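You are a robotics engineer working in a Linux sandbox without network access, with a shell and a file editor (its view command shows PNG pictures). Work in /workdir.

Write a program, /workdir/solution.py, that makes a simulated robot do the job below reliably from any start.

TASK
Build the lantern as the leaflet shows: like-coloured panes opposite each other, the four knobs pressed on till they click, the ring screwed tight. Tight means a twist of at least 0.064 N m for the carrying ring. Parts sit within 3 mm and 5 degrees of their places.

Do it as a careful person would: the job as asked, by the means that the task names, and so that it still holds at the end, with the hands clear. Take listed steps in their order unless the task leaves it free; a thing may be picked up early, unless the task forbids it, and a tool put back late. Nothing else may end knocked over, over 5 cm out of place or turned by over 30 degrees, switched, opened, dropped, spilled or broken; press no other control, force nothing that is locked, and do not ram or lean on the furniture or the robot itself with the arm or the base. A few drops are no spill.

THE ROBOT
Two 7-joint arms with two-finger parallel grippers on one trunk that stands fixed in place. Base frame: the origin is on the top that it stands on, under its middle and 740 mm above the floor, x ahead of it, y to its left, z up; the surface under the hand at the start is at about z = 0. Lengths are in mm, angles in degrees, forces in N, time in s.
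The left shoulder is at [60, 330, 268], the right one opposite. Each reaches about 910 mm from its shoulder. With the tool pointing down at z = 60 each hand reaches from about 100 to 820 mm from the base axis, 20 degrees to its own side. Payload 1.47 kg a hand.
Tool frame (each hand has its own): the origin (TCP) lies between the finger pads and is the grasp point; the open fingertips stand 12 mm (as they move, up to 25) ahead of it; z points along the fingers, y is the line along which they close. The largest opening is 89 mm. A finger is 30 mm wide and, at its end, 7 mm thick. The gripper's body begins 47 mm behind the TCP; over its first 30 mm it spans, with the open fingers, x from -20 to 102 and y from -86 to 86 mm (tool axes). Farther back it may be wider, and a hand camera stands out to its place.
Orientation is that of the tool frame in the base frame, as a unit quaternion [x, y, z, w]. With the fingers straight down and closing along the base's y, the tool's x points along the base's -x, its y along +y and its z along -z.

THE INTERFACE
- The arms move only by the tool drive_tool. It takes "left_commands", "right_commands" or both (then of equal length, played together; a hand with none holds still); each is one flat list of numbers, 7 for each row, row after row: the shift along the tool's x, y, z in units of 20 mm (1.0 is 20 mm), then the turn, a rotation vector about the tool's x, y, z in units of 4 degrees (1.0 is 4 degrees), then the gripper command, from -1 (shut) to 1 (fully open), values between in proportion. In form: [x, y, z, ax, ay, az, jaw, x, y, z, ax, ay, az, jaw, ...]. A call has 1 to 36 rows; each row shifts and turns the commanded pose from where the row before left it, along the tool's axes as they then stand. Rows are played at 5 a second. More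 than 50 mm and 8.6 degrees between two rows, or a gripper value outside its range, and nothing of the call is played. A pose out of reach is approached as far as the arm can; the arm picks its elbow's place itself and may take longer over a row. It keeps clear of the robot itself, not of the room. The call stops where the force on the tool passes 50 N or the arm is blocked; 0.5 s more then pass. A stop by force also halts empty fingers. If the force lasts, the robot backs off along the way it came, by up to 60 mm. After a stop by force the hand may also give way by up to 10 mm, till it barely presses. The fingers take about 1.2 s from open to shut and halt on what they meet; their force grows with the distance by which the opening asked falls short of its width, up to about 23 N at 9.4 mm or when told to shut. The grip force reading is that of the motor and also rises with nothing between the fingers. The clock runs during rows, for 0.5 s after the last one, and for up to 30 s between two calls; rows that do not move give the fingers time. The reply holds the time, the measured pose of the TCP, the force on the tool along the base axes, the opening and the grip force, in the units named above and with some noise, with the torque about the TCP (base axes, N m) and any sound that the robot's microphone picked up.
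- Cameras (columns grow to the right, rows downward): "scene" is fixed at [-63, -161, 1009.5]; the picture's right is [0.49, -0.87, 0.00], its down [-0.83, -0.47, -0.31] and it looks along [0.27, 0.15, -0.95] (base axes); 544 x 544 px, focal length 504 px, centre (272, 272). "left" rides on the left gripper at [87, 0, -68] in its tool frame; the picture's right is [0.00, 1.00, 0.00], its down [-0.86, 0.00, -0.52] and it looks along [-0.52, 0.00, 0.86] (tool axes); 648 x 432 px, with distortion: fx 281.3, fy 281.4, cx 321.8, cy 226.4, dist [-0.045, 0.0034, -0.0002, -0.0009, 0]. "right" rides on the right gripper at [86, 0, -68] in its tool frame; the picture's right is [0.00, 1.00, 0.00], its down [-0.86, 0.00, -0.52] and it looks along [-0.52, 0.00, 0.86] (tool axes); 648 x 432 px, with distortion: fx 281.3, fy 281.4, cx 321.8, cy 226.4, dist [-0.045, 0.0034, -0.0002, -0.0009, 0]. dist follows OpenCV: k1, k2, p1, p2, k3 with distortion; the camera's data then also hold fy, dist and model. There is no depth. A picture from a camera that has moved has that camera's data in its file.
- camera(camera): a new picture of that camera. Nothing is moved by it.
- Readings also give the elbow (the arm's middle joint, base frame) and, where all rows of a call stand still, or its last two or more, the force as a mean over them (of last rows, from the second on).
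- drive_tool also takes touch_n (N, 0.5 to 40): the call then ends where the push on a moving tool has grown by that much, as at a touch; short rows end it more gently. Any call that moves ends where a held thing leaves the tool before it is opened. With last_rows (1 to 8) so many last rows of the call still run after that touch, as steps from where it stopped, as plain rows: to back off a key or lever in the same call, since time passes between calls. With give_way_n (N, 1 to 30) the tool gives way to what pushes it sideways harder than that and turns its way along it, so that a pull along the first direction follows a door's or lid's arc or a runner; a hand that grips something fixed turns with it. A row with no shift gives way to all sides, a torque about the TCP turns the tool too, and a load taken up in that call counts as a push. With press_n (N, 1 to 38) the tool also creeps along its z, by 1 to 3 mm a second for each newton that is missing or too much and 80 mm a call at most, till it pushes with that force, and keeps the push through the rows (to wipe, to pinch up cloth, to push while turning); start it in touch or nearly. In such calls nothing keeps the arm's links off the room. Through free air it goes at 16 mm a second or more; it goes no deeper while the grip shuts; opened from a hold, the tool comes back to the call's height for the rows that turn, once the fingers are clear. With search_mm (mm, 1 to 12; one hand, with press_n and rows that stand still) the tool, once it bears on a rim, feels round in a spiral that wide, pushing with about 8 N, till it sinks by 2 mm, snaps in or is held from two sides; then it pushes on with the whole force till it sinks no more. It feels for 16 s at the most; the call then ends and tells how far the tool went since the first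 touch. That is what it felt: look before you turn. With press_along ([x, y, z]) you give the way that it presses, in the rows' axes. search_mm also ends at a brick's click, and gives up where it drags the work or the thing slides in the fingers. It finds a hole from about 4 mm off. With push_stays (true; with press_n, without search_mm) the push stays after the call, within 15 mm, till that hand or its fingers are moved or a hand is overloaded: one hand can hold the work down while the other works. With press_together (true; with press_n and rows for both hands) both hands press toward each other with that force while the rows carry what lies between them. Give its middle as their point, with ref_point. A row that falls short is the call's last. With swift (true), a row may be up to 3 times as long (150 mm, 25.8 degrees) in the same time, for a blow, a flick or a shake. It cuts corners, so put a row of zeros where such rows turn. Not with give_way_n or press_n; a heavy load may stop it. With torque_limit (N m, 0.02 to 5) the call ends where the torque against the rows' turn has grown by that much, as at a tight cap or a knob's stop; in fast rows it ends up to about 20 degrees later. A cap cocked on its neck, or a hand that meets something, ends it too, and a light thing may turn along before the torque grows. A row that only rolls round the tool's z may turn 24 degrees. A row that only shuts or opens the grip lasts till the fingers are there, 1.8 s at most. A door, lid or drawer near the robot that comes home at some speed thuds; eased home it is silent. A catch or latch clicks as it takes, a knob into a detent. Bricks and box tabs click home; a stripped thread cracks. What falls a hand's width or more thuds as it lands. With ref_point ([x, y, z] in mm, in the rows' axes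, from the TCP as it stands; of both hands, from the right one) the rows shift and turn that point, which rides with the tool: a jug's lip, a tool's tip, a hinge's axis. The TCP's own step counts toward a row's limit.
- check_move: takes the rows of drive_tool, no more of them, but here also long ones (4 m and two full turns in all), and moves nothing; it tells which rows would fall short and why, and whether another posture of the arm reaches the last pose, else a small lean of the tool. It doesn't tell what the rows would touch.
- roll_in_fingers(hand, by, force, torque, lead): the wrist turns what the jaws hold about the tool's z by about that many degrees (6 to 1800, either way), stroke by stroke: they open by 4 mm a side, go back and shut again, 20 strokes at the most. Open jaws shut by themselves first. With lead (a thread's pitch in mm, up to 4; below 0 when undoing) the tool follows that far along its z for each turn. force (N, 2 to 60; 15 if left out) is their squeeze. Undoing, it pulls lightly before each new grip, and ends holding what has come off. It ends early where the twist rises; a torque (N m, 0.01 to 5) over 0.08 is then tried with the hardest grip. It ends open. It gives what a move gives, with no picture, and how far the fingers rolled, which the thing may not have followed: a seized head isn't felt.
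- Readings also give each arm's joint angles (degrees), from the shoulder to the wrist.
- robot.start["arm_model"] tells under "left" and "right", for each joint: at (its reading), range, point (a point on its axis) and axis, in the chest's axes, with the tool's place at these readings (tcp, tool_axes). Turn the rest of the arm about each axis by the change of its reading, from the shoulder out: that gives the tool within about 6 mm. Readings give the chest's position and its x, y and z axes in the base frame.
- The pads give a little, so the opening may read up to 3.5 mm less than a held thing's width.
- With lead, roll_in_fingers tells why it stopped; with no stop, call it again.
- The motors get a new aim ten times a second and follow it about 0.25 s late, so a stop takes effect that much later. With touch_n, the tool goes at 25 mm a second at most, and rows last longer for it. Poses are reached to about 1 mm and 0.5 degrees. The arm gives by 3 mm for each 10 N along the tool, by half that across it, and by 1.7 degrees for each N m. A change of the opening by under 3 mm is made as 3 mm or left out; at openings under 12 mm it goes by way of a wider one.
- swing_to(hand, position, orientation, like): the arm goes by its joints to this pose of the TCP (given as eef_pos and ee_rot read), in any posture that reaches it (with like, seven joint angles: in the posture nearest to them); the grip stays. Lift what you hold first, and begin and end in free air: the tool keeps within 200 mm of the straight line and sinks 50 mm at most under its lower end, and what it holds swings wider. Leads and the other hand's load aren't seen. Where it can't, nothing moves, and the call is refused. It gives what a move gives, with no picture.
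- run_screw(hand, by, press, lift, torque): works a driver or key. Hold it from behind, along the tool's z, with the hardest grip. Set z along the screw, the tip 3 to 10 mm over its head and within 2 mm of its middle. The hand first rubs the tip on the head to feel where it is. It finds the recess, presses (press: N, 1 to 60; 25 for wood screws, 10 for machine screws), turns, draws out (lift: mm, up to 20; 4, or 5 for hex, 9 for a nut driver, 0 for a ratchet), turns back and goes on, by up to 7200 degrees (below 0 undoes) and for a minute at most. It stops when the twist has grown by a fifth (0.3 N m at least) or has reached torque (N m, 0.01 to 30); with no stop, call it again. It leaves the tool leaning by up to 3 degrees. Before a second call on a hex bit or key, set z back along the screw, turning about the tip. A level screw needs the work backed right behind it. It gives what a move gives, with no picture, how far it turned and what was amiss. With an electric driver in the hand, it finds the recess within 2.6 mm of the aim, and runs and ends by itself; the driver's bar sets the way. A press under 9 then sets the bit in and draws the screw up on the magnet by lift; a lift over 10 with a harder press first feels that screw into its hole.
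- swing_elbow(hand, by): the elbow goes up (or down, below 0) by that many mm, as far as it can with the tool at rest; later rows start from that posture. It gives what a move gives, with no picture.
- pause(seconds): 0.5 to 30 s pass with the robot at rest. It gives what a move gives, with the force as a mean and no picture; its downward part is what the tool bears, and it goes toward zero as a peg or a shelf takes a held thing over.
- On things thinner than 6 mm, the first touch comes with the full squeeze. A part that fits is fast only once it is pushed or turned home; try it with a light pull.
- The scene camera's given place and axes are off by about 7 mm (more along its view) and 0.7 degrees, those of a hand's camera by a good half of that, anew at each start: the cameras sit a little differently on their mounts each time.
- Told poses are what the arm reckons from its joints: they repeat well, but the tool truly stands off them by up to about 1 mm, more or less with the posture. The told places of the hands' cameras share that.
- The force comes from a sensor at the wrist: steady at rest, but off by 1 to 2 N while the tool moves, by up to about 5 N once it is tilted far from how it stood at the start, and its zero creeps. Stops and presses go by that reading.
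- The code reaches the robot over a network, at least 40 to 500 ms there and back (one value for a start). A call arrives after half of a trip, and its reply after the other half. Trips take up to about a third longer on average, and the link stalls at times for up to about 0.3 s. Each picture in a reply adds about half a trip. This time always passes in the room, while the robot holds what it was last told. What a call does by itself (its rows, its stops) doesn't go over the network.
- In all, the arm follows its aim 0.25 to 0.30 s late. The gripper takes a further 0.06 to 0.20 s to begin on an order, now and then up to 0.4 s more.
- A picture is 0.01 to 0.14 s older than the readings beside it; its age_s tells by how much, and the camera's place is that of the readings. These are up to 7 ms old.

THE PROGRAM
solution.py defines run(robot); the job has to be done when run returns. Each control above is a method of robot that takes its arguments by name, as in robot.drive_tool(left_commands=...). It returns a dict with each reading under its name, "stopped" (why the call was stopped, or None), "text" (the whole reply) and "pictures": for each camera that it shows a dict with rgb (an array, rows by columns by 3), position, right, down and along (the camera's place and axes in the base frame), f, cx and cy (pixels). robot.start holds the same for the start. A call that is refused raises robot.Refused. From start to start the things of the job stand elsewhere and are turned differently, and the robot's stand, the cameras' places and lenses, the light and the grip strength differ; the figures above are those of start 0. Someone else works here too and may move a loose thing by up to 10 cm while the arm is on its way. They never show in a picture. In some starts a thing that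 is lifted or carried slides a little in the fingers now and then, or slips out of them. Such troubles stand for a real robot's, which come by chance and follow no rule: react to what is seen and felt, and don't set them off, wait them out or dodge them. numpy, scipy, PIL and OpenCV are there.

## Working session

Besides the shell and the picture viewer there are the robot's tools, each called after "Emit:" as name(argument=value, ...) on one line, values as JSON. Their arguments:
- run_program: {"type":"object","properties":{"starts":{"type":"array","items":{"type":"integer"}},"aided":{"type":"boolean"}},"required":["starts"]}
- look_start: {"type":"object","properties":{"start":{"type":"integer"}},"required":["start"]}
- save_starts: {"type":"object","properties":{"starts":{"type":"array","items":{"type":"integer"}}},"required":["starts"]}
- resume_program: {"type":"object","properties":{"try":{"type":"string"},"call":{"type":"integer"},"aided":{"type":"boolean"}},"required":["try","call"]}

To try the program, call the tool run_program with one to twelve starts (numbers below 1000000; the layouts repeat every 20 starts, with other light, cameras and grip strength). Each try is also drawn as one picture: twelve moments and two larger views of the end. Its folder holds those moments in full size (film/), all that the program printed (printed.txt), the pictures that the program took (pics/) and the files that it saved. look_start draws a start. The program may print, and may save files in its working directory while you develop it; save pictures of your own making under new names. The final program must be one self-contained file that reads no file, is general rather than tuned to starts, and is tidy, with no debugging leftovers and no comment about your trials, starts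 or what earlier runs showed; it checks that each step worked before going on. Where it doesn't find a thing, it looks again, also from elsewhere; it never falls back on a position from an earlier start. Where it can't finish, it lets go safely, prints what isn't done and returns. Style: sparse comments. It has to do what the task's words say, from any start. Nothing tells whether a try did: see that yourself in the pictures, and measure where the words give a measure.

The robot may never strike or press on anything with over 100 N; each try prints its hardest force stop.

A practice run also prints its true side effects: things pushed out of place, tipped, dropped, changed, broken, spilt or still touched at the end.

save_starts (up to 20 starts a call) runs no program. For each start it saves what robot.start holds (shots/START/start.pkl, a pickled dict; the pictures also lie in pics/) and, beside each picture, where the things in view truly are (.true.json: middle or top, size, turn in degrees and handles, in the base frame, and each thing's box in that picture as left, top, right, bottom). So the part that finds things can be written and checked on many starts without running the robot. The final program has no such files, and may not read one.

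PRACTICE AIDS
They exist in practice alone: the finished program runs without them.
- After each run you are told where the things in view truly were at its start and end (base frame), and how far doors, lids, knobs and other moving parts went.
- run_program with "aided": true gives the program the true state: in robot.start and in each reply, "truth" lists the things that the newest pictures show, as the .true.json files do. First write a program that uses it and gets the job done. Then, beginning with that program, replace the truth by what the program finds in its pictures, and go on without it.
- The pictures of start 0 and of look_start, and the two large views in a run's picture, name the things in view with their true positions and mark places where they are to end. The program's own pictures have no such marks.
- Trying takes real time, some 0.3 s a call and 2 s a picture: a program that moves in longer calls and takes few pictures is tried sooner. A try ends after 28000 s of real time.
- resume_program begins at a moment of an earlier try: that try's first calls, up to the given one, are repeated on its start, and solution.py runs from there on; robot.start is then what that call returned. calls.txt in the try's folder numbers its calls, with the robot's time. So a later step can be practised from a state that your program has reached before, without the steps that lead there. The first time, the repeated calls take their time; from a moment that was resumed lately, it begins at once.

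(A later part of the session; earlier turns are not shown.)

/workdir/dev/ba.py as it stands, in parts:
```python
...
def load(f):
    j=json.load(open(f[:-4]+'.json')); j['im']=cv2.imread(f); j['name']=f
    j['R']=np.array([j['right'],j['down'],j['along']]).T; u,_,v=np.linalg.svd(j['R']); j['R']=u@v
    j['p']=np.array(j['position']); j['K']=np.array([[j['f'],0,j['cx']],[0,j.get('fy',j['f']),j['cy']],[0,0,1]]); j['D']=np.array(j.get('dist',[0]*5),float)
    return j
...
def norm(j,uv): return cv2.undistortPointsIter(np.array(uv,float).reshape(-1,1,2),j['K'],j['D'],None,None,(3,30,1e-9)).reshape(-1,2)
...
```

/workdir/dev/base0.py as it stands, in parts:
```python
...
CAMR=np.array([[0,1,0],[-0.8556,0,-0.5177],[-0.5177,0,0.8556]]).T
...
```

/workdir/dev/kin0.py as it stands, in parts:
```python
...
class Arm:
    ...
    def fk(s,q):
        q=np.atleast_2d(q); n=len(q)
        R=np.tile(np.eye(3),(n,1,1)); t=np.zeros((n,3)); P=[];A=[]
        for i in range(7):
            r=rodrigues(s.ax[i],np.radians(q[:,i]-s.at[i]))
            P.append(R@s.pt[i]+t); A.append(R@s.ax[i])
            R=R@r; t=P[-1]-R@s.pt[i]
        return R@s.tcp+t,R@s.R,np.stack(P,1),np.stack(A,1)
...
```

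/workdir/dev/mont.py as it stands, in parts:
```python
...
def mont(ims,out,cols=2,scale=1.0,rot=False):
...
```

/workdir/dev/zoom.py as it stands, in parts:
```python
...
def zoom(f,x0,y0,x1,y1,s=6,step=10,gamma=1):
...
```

```bash
cd /workdir; python3 - <<'E'
import pickle,numpy as np,sys
from scipy.spatial.transform import Rotation as Rot
exec(open('dev/base0.py').read());exec(open('dev/kin0.py').read())
np.set_printoptions(suppress=True,linewidth=170)
for i in (12,6,11):
    s0=pickle.load(open(f'shots/{i}/start.pkl','rb'))
    for h in('left','right'):
      A=Arm(s0['arm_model'][h],np.array([0,0,268.]))
      E=[];F=[]
      for n in ['0','1','2','3','4','5','f0','f1','f2','h']:
        r=pickle.load(open(f'runs/005_start{i}/{h}{n}.pkl','rb'));s=r['state'];c=r['pictures'][h]
        Rc=np.array([c['right'],c['down'],c['along']]).T;R=Rc@CAMR.T
        E.append(c['position']-R@[86.5,0,-68]-s[h+'_eef_pos'])
        F.append(A.fk(np.array(s[h+'_joint angles']))[0][0]-s[h+'_eef_pos'])
      print(i,h);print(np.array(E).T.round(1));print('  fk',np.mean(F,0).round(1),np.std(F,0).round(2))
E
```

```text
12 left
[[ 0.3  0.7  0.6  1.1  0.5  0.5  0.5  0.8  0.8  0.7]
 [ 0.3  0.3  0.8  0.4  0.1  0.3  0.6  0.3  0.2  0.5]
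 [-0.1 -0.1 -0.1  0.   0.4 -0.6 -0.2 -0.  -0.   0.2]]
  fk [ 0.  -0.1  0.2] [0.17 0.15 0.24]
12 right
[[ 1.2  1.5  1.2  1.7  1.5  1.4  1.3  1.   1.   1.7]
 [-1.  -0.7 -0.5 -0.9 -0.1 -0.6  0.1 -0.6 -0.6 -0.6]
 [ 0.4  0.4  0.3  0.2  0.3  0.4  0.5  0.3  0.4  0.7]]
  fk [0.1 0.  0. ] [0.31 0.21 0.4 ]
6 left
[[-0.7 -0.5 -0.6 -0.3 -0.7 -0.7  0.  -0.5 -0.5 -0.5]
 [-0.7 -0.9 -0.8 -0.6 -1.  -0.4 -1.2 -1.  -1.  -0.8]
 [-0.1 -0.2 -0.  -0.1  0.  -0.2 -0.9  0.   0.1  0.1]]
  fk [0.1 0.1 0.1] [0.18 0.17 0.18]
6 right
[[-1.8 -1.8 -1.4 -1.5 -2.  -1.8 -1.7 -2.  -1.9 -1.9]
 [ 0.3  0.8  0.9  0.6  1.2  0.2  1.1  0.9  0.9  1. ]
 [ 0.3  0.1  0.1 -0.1  0.7  0.3  0.4  0.5  0.5  0.6]]
  fk [-0.2  0.   0.1] [0.49 0.23 0.46]
11 left
[[-0.9 -0.8 -0.6 -0.2 -0.6 -0.8 -0.4 -0.7 -0.7 -1.1]
 [ 1.   0.1  0.5  0.4  0.1  0.9  0.4  0.4  0.3  0.5]
 [ 0.3 -0.2 -0.  -0.1 -0.1 -0.1 -0.7 -0.4 -0.4  0.1]]
  fk [-0.  -0.   0.2] [0.28 0.32 0.31]
11 right
[[ 0.5  1.1  1.   1.5  0.3  1.7  0.4  0.8  0.8  0.5]
 [ 1.5  1.3  1.6  1.1  1.3  0.9  1.1  1.4  1.4  1.4]
 [ 0.2  0.3  0.3  0.4  0.   0.7 -0.4  0.   0.   0.1]]
  fk [ 0.  -0.1 -0.1] [0.26 0.23 0.29]
```

```bash
cd /workdir; cat > dev/vis0.py <<'E'
import numpy as np, cv2, pickle
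from scipy.spatial.transform import Rotation as Rot
np.set_printoptions(suppress=True,linewidth=170,precision=2)
MOUNT=np.array([86.5,0,-68.])
CAMR=np.array([[0,1,0],[-0.8556,0,-0.5177],[-0.5177,0,0.8556]]).T
def rv(v): return Rot.from_rotvec(np.radians(v)).as_matrix()
def rz(a): return rv([0,0,a])
class View:
    def __init__(s,c,fix=np.zeros(6)):
        s.rgb=c['rgb']; s.img=cv2.GaussianBlur(s.rgb.astype(np.float32),(0,0),.6)
        s.p0=np.array(c['position'],float); s.R0=Rot.from_matrix(np.array([c['right'],c['down'],c['along']]).T).as_matrix()
        s.f=np.array([c['f'],c.get('fy',c['f'])]); s.c=np.array([c['cx'],c['cy']]); s.d=np.array(c.get('dist',[0]*5),float)
        s.toolR=s.R0@CAMR.T; s.toolp=s.p0-s.toolR@MOUNT
        s.set(fix)
    def set(s,fix):
        s.p=s.p0+s.toolR@fix[:3]; s.R=s.toolR@rv(fix[3:])@CAMR
    def project(s,X):
        Y=(X-s.p)@s.R; x=Y[...,:2]/Y[...,2:].clip(1); r=(x**2).sum(-1,keepdims=True).clip(0,4)
        k1,k2,p1,p2,k3=s.d; a,b=x[...,:1],x[...,1:]
        x=x*(1+r*(k1+r*(k2+r*k3)))+np.concatenate([2*p1*a*b+p2*(r+2*a*a),p1*(r+2*b*b)+2*p2*a*b],-1)
        return x*s.f+s.c
    def rays(s,uv):
        K=np.array([[s.f[0],0,s.c[0]],[0,s.f[1],s.c[1]],[0,0,1]])
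        n=cv2.undistortPoints(np.array(uv,float).reshape(-1,1,2),K,s.d).reshape(-1,2)
        d=np.c_[n,np.ones(len(n))]@s.R.T
        return d/np.linalg.norm(d,axis=1)[:,None]
    def onz(s,uv,z):
        d=s.rays(uv); return s.p+d*((z-s.p[2])/d[:,2])[:,None]
    def sample(s,uv,img=None):
        uv=uv.astype(np.float32)
        return cv2.remap(s.img if img is None else img,uv[...,0],uv[...,1],cv2.INTER_LINEAR,borderMode=cv2.BORDER_REPLICATE)
def poly(c,step,gap=1.5,closed=True):
    c=np.array(c,float);P=[];T=[]
    for a,b in zip(c,np.roll(c,-1,0) if closed else c[1:]):
        L=np.linalg.norm(b-a);t=(b-a)/L
        s=np.linspace(gap,L-gap,max(2,int(L/step))); P.append(a+s[:,None]*t);T.append(np.tile(t,(len(s),1)))
    return np.vstack(P),np.vstack(T)
def square(h,c,step,gap=1.5): return poly(np.array([[h,h,0],[-h,h,0],[-h,-h,0],[h,-h,0]])+c,step,gap)
def circle(r,c,n):
    a=np.arange(n)*2*np.pi/n; return np.c_[r*np.cos(a),r*np.sin(a),0*a]+c,np.c_[-np.sin(a),np.cos(a),0*a]
def join(parts): return np.vstack([p[0] for p in parts]),np.vstack([p[1] for p in parts])
def edges(v,X,T,reach):
    uv=v.project(X); t=v.project(X+.2*T)-uv; n=np.c_[t[:,1],-t[:,0]]; n/=np.linalg.norm(n,axis=1)[:,None]+1e-9
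    s=np.arange(-reach-1,reach+1.01,.5)
    prof=v.sample(uv[:,None]+s[None,:,None]*n[:,None])
    g=np.linalg.norm(prof[:,2:]-prof[:,:-2],axis=2); s=s[1:-1]
    i=np.argmax((g*np.exp(-.5*(s/reach)**2))[:,1:-1],1)+1;k=np.arange(len(i))
    a,b,c=g[k,i-1],g[k,i],g[k,i+1]
    off=s[i]+.5*np.clip(.5*(a-c)/np.minimum(a-2*b+c,-1e-3),-1,1)
    h,w=v.img.shape[:2]
    ok=(uv[:,0]>3)&(uv[:,0]<w-4)&(uv[:,1]>3)&(uv[:,1]<h-4)&(b>5)&(b>=a)&(b>=c)
    return uv+off[:,None]*n,n,ok*np.minimum(1,b/15)
def fit(views,model,x,sig,reaches=(8,5,3,2,2),mask=None):
    x=np.array(x,float);x0=x.copy();sig=np.array(sig,float)
    for reach in reaches:
        obs=[]
        for v in views:
            X,T=model(x,v); e,n,w=edges(v,X,T,reach)
            if mask: w=w*mask(v,e)
            obs.append((e,n,w))
        w0=np.concatenate([o[2] for o in obs])
        f=lambda x:np.concatenate([((v.project(model(x,v)[0])-o[0])*o[1]).sum(1) for v,o in zip(views,obs)])
        r=f(x);J=np.array([(f(x+d)-r)/.01 for d in np.eye(len(x))*.01]).T;dx=0*x
        for _ in range(6):
            w=w0/(1+((r+J@dx)/(reach/4))**2)
            dx=-np.linalg.solve((J.T*w)@J+np.diag(1/sig**2),(J.T*w)@r+(x-x0)/sig**2)
        x=x+dx
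    r=f(x)
    return x,r,w0
def draw(v,X,s=2,box=None,col=(255,0,255)):
    uv=v.project(X)
    im=v.rgb[:,:,::-1]
    if box is None: box=(0,0,im.shape[1],im.shape[0])
    if box=='auto':
        lo=np.maximum(uv.min(0)-12,0).astype(int);hi=(uv.max(0)+12).astype(int);box=(*lo,*hi)
    im=cv2.resize(im[box[1]:box[3],box[0]:box[2]],None,fx=s,fy=s,interpolation=cv2.INTER_CUBIC)
    for u in (uv-box[:2]+.5)*s-.5: cv2.circle(im,(int(u[0]*16),int(u[1]*16)),12,col,-1,cv2.LINE_AA,4)
    return im
def L(n):
    r=pickle.load(open(n+'.pkl','rb')); v=View(list(r['pictures'].values())[0]); v.state=r.get('state'); v.truth=r.get('truth'); return v
E
cat > dev/t1.py <<'E'
exec(open('dev/vis0.py').read())
import sys; sys.path.insert(0,'dev'); from mont import mont
out={}
for st in (12,18,11,6):
  for h in('left','right'):
    V=[L(f'runs/005_start{st}/{h}{n}') for n in ['0','1','2','3','4','5','f0']]
    t=[t for t in V[0].truth if 'plinth' in t['name']][0]
    def model(x,v):
        v.set(x[6:12]); a,b,c=x[12:15]
        X,T=join([square(a,0,4)]+[square(c,[i*b,j*b,0],1.5) for i in(1,-1) for j in(1,-1)])
        R=rv([x[3],x[4],0])@rz(x[5]); return X@R.T+x[:3],T@R.T
    def model(x,v,B=join([square(1,0,.07,.04)]),Hh=square(1,0,.25,.25)):
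        v.set(x[6:12]); a,b,c=x[12:15]
        X,T=join([(B[0]*a,B[1])]+[(Hh[0]*c+[i*b,j*b,0],Hh[1]) for i in(1,-1) for j in(1,-1)])
        R=rv([x[3],x[4],0])@rz(x[5]); return X@R.T+x[:3],T@R.T
    x=[*t['centre'][:2],50,0,0,t['yaw'],0,0,0,0,0,0,56,43,5.5]
    x,r,w=fit(V,model,x,[5,5,5,1,1,3,4,4,4,.5,.5,.5,.2,.2,.2],reaches=(10,8,6,4,3))
    x,r,w=fit(V,model,x,[5,5,5,1,1,3,4,4,4,.5,.5,.5,2,2,2],reaches=(3,2,2))
    print(st,h,x,t['centre'],np.median(abs(r[w>0])).round(2))
    out[st,h]=x
    if st==12 and h=='left': mont([draw(v,model(x,v)[0],3,'auto') for v in V[:6]],'pics/m.png',3)
pickle.dump(out,open('dev/cal5.pkl','wb'))
E
time python3 dev/t1.py
```

```text
12 left [ 296.37   64.63   49.96    0.27    0.03 -169.52   -2.8     0.33    5.86    0.41   -0.72   -0.21   56.07   43.07    5.28] [296.0, 64.0, 34.0] 0.11
12 right [ 297.23   63.27   50.85    0.07   -0.2  -170.09   -3.67    2.74    2.18    0.08    0.13    0.41   56.49   43.22    5.11] [296.0, 64.0, 34.0] 0.13
18 left [306.56 140.62  49.85   0.09  -0.12 -96.84  -1.6    1.47   0.82   0.25   0.04   0.39  56.22  43.17   5.28] [306.0, 141.0, 34.0] 0.14
18 right [305.98 139.31  50.38  -0.09  -0.13 -96.95   0.05   2.46   2.5   -0.58  -0.1    0.18  56.2   43.18   5.31] [306.0, 141.0, 34.0] 0.15
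11 left [251.88  33.76  49.96   0.19  -0.04  12.31   1.19  -0.22   1.19  -0.34  -0.15  -0.58  56.09  43.04   5.19] [253.0, 33.0, 34.0] 0.12
11 right [253.72  34.15  50.21  -0.09  -0.    11.97   0.08   0.68  -2.82   0.11  -0.22   0.02  56.12  43.12   5.3 ] [253.0, 33.0, 34.0] 0.15
6 left [265.06 112.85  49.9    0.14  -0.07  29.33  -8.17   0.91   6.29  -0.43  -0.16  -1.41  55.83  42.92   5.26] [266.0, 114.0, 34.0] 0.14
6 right [264.78 114.83  50.36   0.1   -0.15  27.79   2.01   3.2   -3.27   0.1    0.15   0.25  56.06  42.99   5.19] [266.0, 114.0, 34.0] 0.15
real	0m2.969s
user	0m2.701s
sys	0m0.159s
```

View /workdir/pics/m.png

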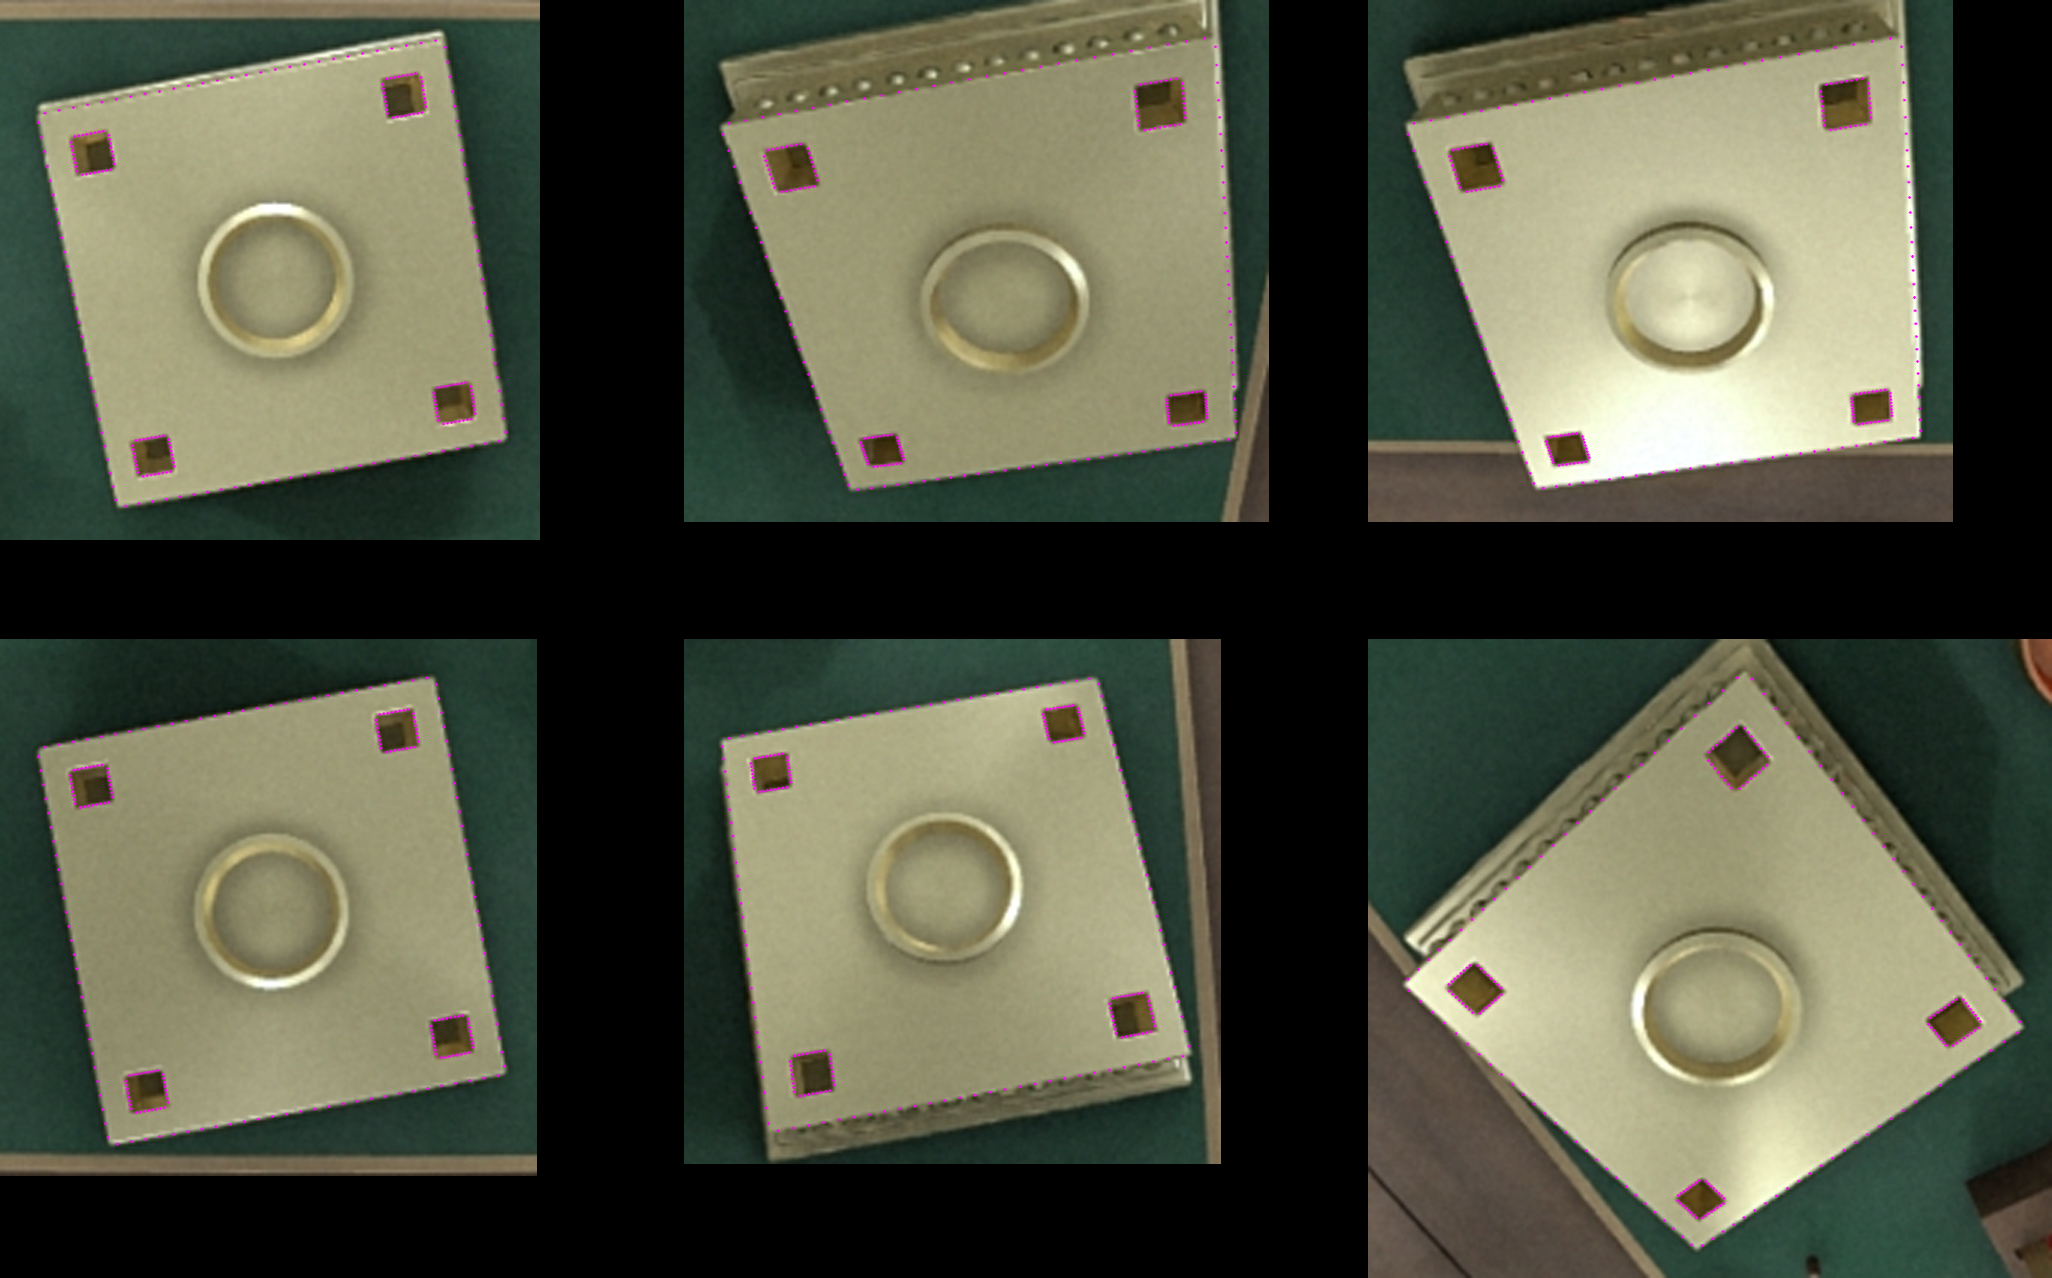

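```bash
cd /workdir; cat > dev/t2.py <<'E'
exec(open('dev/vis0.py').read())
import sys; sys.path.insert(0,'dev'); from mont import mont; from zoom import zoom
a=L('runs/005_start11/rightf1').rgb[:,:,::-1];b=L('runs/005_start11/rightf2').rgb[:,:,::-1];c=L('runs/005_start11/righth').rgb[:,:,::-1]
mont([zoom(a,205,245,295,390,6,gamma=.55),zoom(b,260,245,350,390,6,gamma=.55),zoom(c,125,262,235,390,5,gamma=.55)],'pics/m.png',3)
E
python3 dev/t2.py
```

```text
(no output)
```

View /workdir/pics/m.png

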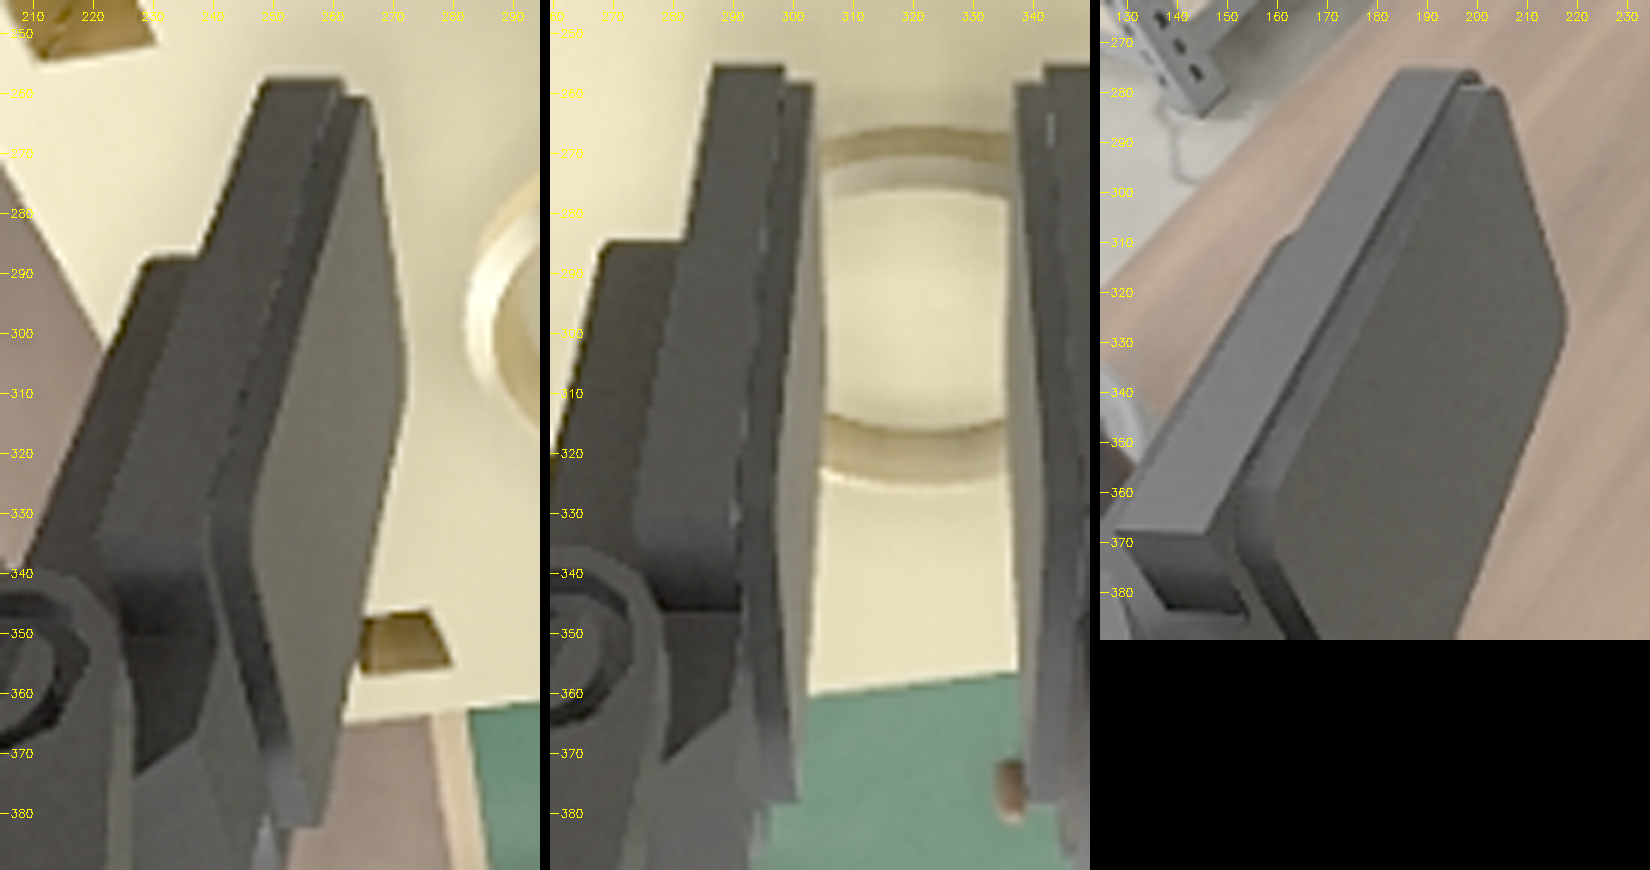

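```bash
cd /workdir; cat > dev/t3.py <<'E'
exec(open('dev/vis0.py').read())
import sys; sys.path.insert(0,'dev'); from mont import mont
cal=pickle.load(open('dev/cal5.pkl','rb'))
def tip(w): return np.sqrt(55**2-(w/2-8.93)**2)-30
def seg(a,b,n):
    a,b=np.array(a,float),np.array(b,float); return a+np.linspace(0,1,n)[:,None]*(b-a),np.tile((b-a)/np.linalg.norm(b-a),(n,1))
def fingers(w,g):
    t=tip(w);P=[]
    for s in(1,-1):
        y=lambda d:s*(w/2+d)
        P+=[seg([g[0],y(3),t+g[1]],[g[0],y(6),t+g[1]],6),seg([g[2],y(g[3]),t-4],[g[2],y(g[3]),t-11],6),
            seg([11,y(g[4]),t+g[5]],[-10,y(g[4]),t+g[5]],10),seg([g[6],y(g[4]),t-6],[g[6],y(g[4]),t-30],10)]
    return join(P)
PL=join([square(56.05,0,4)]+[square(5.25,[i*43,j*43,0],1.5) for i in(1,-1) for j in(1,-1)])
keys=list(cal);V=[]
for k,(st,h) in enumerate(keys):
    for n in ['0','1','2','3','4','5','f0']:
        v=L(f'runs/005_start{st}/{h}{n}');v.k=k;v.kind='p';V.append(v)
    for n in ['f0','f1','f2']:
        v=L(f'runs/005_start{st}/{h}{n}');v.k=k;v.kind='f';v.w=v.state[h+'_opening'];V.append(v)
g=np.array([15,-.7,16,7,0,-1,-15.])
def model1(x,v,g):
    v.set(x[6:12])
    if v.kind=='p':
        R=rv([x[3],x[4],0])@rz(x[5]); return PL[0]@R.T+x[:3],PL[1]@R.T
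    X,T=fingers(v.w,g); return X@v.toolR.T+v.toolp,T@v.toolR.T
X0=[];
for k in keys:
    x=cal[k][:12].copy(); X0.append(x)
X0=np.array(X0)
# finger shape from the plinth-only calibrations
F=[v for v in V if v.kind=='f']
g,r,w=fit(F,lambda g,v:model1(X0[v.k],v,g),g,[1]*7,reaches=(5,4,3,3));print(g,np.median(abs(r[w>0])))
for it in range(3):
    for k in range(8):
        x=X0[k]
        x,r,w=fit([v for v in V if v.k==k],lambda x,v:model1(x,v,g),x,[5,5,5,1,1,3,4,4,4,.5,.5,.5],reaches=(4,3,2,2) if it==0 else (2,2))
        X0[k]=x
        if it==2: print(keys[k],x,(x-cal[keys[k]][:12])[6:],np.median(abs(r[w>0])).round(2))
    g,r,w=fit(F,lambda g,v:model1(X0[v.k],v,g),g,[1]*7,reaches=(2,2));print(g,np.median(abs(r[w>0])))
mont([draw(v,model1(X0[v.k],v,g)[0],3,(150,235,490,390)) for v in F[:3]+F[-3:]],'pics/m.png',2,.8)
# fingers alone
for k in range(8):
    x=X0[k].copy();x[6:]=0
    x,r,w=fit([v for v in F if v.k==k],lambda x,v:model1(x,v,g),x,[5,5,5,1,1,3,4,4,4,.4,.4,.4],reaches=(14,10,8,6,4,3,2,2))
    print(keys[k],x[6:],(x-X0[k])[6:],np.median(abs(r[w>0])).round(2))
pickle.dump(dict(zip(keys,X0)),open('dev/cal5b.pkl','wb'))
E
time python3 dev/t3.py
```

```text
[ 14.64  -1.16  16.14   7.03   0.18  -1.43 -14.61] 0.4376893063388365
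[ 14.94  -1.54  16.07   6.97   0.12  -1.49 -14.61] 0.15543250297454503
[ 15.04  -1.68  16.04   6.97   0.12  -1.44 -14.67] 0.14072293007899198
(12, 'left') [ 296.37   64.66   49.97    0.16    0.   -169.66   -3.24    0.11    5.89    0.29   -0.64   -0.12] [-0.43 -0.21  0.03 -0.11  0.09  0.09] 0.13
(12, 'right') [ 297.21   63.4    50.46    0.05   -0.2  -169.81   -4.05    2.28    3.71    0.13    0.04    0.13] [-0.38 -0.47  1.53  0.05 -0.08 -0.28] 0.2
(18, 'left') [306.58 140.63  49.85  -0.03  -0.13 -96.78  -2.19   0.91   1.18   0.15   0.11   0.29] [-0.58 -0.56  0.36 -0.1   0.07 -0.1 ] 0.15
(18, 'right') [306.   139.32  50.29  -0.04  -0.06 -96.69  -0.29   2.05   3.    -0.53  -0.09  -0.1 ] [-0.35 -0.41  0.5   0.05  0.01 -0.27] 0.15
(11, 'left') [251.93  33.73  49.89   0.22  -0.    11.96   1.17  -0.23   1.38  -0.52  -0.17  -0.27] [-0.02 -0.    0.19 -0.19 -0.01  0.3 ] 0.13
(11, 'right') [253.73  34.15  50.2   -0.01  -0.01  11.94  -0.23   0.91  -2.6    0.15  -0.19   0.06] [-0.31  0.23  0.23  0.04  0.04  0.04] 0.15
(6, 'left') [265.06 112.82  49.94   0.19  -0.02  28.26  -7.89   2.13   5.88  -0.68  -0.18  -0.36] [ 0.29  1.21 -0.4  -0.25 -0.02  1.05] 0.18
(6, 'right') [264.78 114.86  50.49   0.06  -0.12  28.09   2.12   2.4   -3.51   0.07   0.15  -0.06] [ 0.11 -0.81 -0.24 -0.03  0.01 -0.32] 0.16
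[ 15.07  -1.73  16.     6.97   0.12  -1.41 -14.71] 0.14683781639312155
(12, 'left') [-4.01 -0.04  5.58  0.21 -0.22 -0.12] [-0.77 -0.15 -0.31 -0.08  0.41 -0.  ] 0.13
(12, 'right') [-4.02  2.12  3.5   0.12  0.15  0.05] [ 0.03 -0.16 -0.21 -0.    0.1  -0.08] 0.15
(18, 'left') [-1.93  0.55  1.43  0.05 -0.08  0.18] [ 0.26 -0.36  0.25 -0.1  -0.19 -0.11] 0.12
(18, 'right') [-0.29  2.52  2.91 -0.34 -0.05  0.02] [ 0.01  0.47 -0.09  0.18  0.03  0.12] 0.1
(11, 'left') [ 0.88  0.47  1.02 -0.3   0.07 -0.02] [-0.29  0.7  -0.36  0.22  0.24  0.26] 0.13
(11, 'right') [-0.35  0.84 -2.74  0.11 -0.1   0.04] [-0.12 -0.07 -0.14 -0.04  0.09 -0.02] 0.09
(6, 'left') [-8.13  2.95  5.68 -0.43 -0.02 -0.04] [-0.24  0.83 -0.2   0.24  0.16  0.33] 0.09
(6, 'right') [ 2.36  2.43 -3.47  0.12  0.03 -0.07] [ 0.24  0.03  0.05  0.05 -0.12 -0.  ] 0.11
real	0m5.894s
user	0m5.375s
sys	0m0.583s
```

View /workdir/pics/m.png

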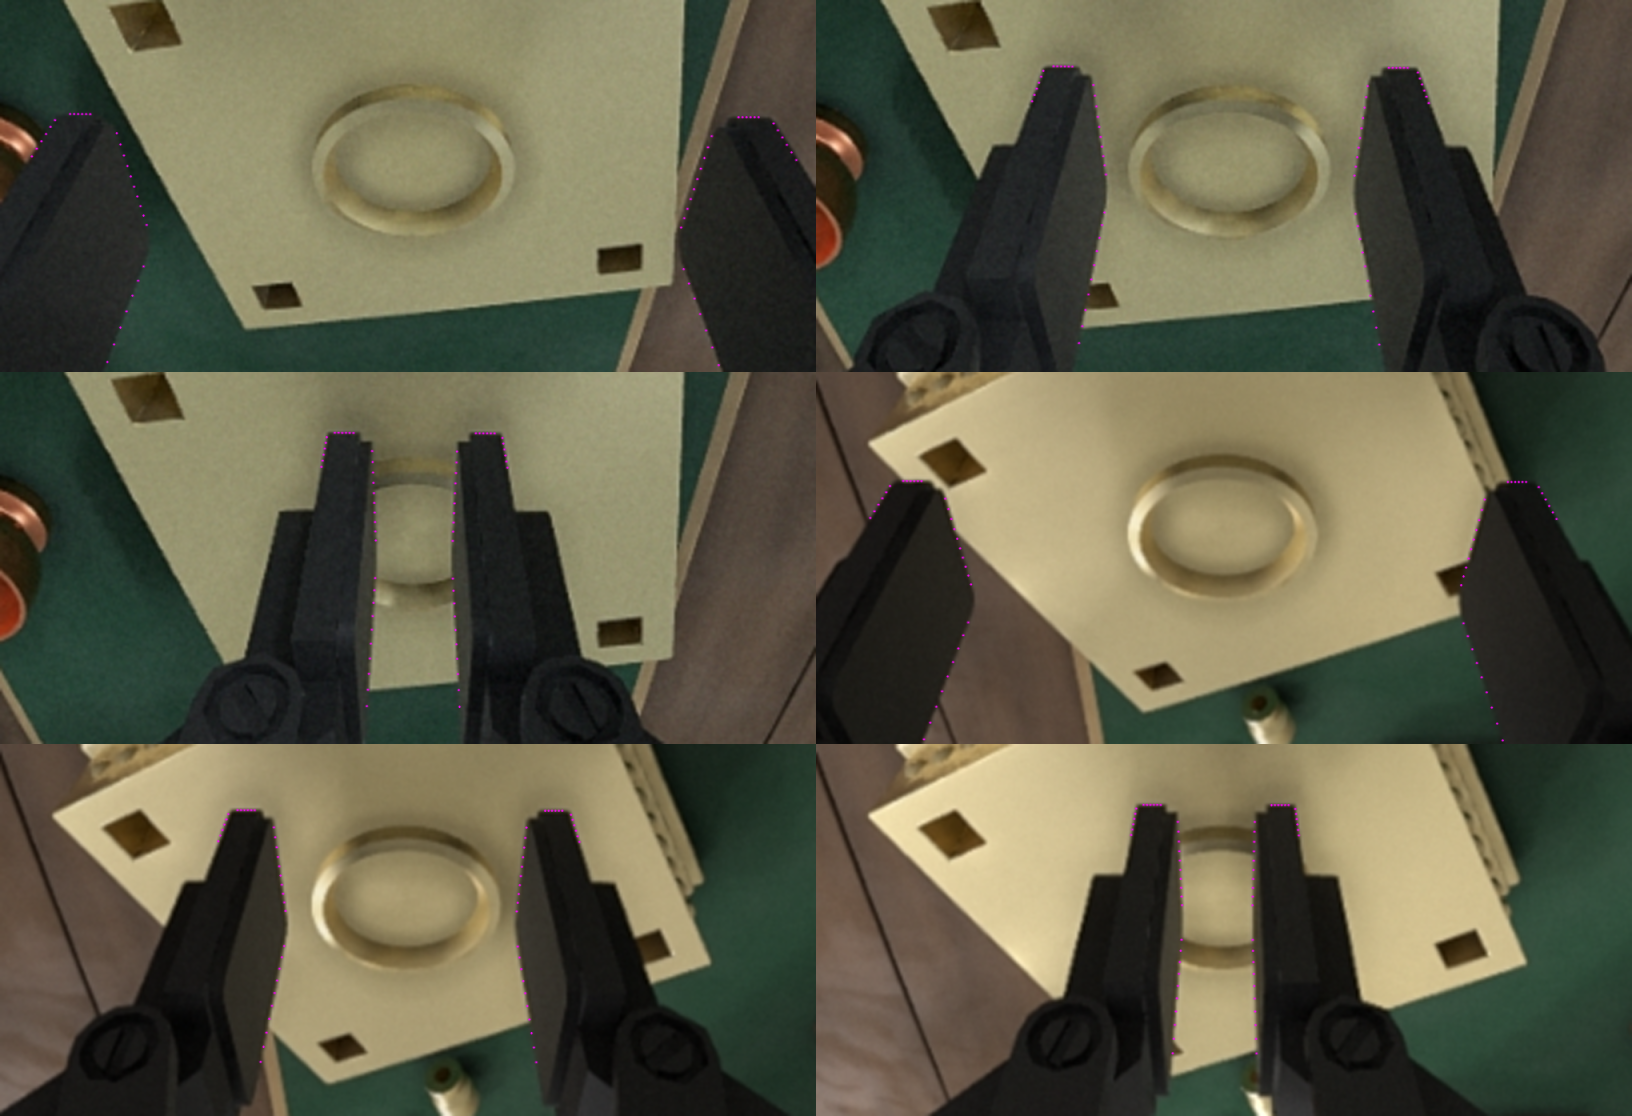

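```bash
cd /workdir
cat >> dev/vis0.py <<'E'
def tip(w): return np.sqrt(55**2-(w/2-8.93)**2)-30
def seg(a,b,n):
    a,b=np.array(a,float),np.array(b,float); return a+np.linspace(0,1,n)[:,None]*(b-a),np.tile((b-a)/np.linalg.norm(b-a),(n,1))
def fingers(w,g=[15.07,-1.73,16,6.97,.12,-1.41,-14.71]):
    t=tip(w);P=[]
    for s in(1,-1):
        y=lambda d:s*(w/2+d)
        P+=[seg([g[0],y(3),t+g[1]],[g[0],y(6),t+g[1]],6),seg([g[2],y(g[3]),t-4],[g[2],y(g[3]),t-11],6),
            seg([11,y(g[4]),t+g[5]],[-10,y(g[4]),t+g[5]],10),seg([g[6],y(g[4]),t-6],[g[6],y(g[4]),t-30],10)]
    return join(P)
PL=join([square(56.05,0,4)]+[square(5.25,[i*43,j*43,0],1.5) for i in(1,-1) for j in(1,-1)])
def model1(x,v):
    v.set(x[6:12])
    if v.kind=='p':
        R=rv([x[3],x[4],0])@rz(x[5]); return PL[0]@R.T+x[:3],PL[1]@R.T
    X,T=fingers(v.w); return X@v.toolR.T+v.toolp,T@v.toolR.T
def cut(v,o,a,b,ar,br,s=10,step=5,gamma=.8):
    """picture resampled on the plane o + i*a + j*b (b upward)"""
    i=np.arange(ar[0],ar[1],1/s);j=np.arange(br[1],br[0],-1/s)
    X=np.array(o,float)+i[None,:,None]*np.array(a,float)+j[:,None,None]*np.array(b,float)
    uv=v.project(X).astype(np.float32)
    im=cv2.remap(v.rgb[:,:,::-1].copy(),uv[...,0],uv[...,1],cv2.INTER_CUBIC)
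    im=(255*(im/255.)**gamma).astype(np.uint8);ov=im.copy()
    for x in range(-(-ar[0]//step)*step,ar[1],step):
        X=int((x-ar[0])*s);cv2.line(ov,(X,0),(X,im.shape[0]),(255,255,0),1);cv2.putText(im,str(x),(X+2,12),0,.38,(0,255,255),1)
    for y in range(-(-br[0]//step)*step,br[1],step):
        Y=int((br[1]-y)*s);cv2.line(ov,(0,Y),(im.shape[1],Y),(255,255,0),1);cv2.putText(im,str(y),(2,Y-2),0,.38,(0,255,255),1)
    return cv2.addWeighted(im,.75,ov,.25,0)
def side(v,o,ax=(0,0,1)):
    a=np.cross(np.array(o)-v.p,ax);return a/np.linalg.norm(a)
def tri(obs):
    A=np.zeros((3,3));b=np.zeros(3)
    for v,uv in obs:
        d=v.rays(uv)[0];M=np.eye(3)-np.outer(d,d);A+=M;b+=M@v.p
    return np.linalg.solve(A,b)
import sys; sys.path.insert(0,'/workdir/dev'); from mont import mont; from zoom import zoom
E
cat > dev/t4.py <<'E'
exec(open('dev/vis0.py').read())
def K(n,k,w=88.8):
    v=L(n);v.kind=k;v.w=w;return v
A='runs/003_start0/';B='runs/004_start0/'
V=[K(A+n,'p') for n in('v0','v1','v2')]+[K(A+n,'f') for n in('v0','v1','v5','v6','v8')]+[K(B+'post_pre','f',43.9)]
xl,r,w=fit(V,model1,[205,35,50,0,0,1,2.8,-.8,-1,0,0,0],[5,5,5,1,1,3,4,4,4,.5,.5,.5],reaches=(10,8,6,4,3,2,2));print(xl,np.median(abs(r[w>0])))
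V=[K(B+n,'p') for n in('k0','k1','k3')]+[K(B+n,'f') for n in('post0','post1','post2','k4')]+[K(B+'fing5','f',66.8),K(B+'fing0','f',43.9)]
xr,r,w=fit(V,model1,[205,35,50,0,0,1,0,0,0,0,0,0],[5,5,5,1,1,3,4,4,4,.5,.5,.5],reaches=(10,8,6,4,3,2,2));print(xr,np.median(abs(r[w>0])))
pickle.dump({'left':xl,'right':xr},open('dev/c0.pkl','wb'))
E
python3 dev/t4.py; cat > dev/t5.py <<'E'
exec(open('dev/vis0.py').read())
C=pickle.load(open('dev/c0.pkl','rb'));A='runs/003_start0/';B='runs/004_start0/'
def G(n,h):
    v=L(n);v.set(C[h][6:]);return v
Z=[0,0,1];ims=[]
v=G(B+'post1','right');o=[349.6,100,0];ims.append(cut(v,o,side(v,o),Z,(-15,15),(215,315),8))
v=G(A+'v6','left');o=[351.3,316,0];ims.append(cut(v,o,side(v,o),Z,(-15,15),(100,150),16))
v=G(A+'v6','left');ims.append(cut(v,[351,316,124],[0,1,0],[-1,0,0],(-15,15),(-25,25),16))
v=G(B+'post0','right');o=[231,346,0];ims.append(cut(v,o,side(v,o),Z,(-40,10),(10,100),9))
mont(ims,'pics/m.png',4)
E
python3 dev/t5.py
```

```text
[205.43  34.56  49.73   0.14  -0.12   0.92   1.14   2.86  -0.93   0.38  -0.05  -0.36] 0.15813096875850355
[206.92  31.49  60.6    0.41  -0.05   0.07  -2.76   1.45   2.36  -0.53  -1.29   0.47] 0.3616781908378159
```

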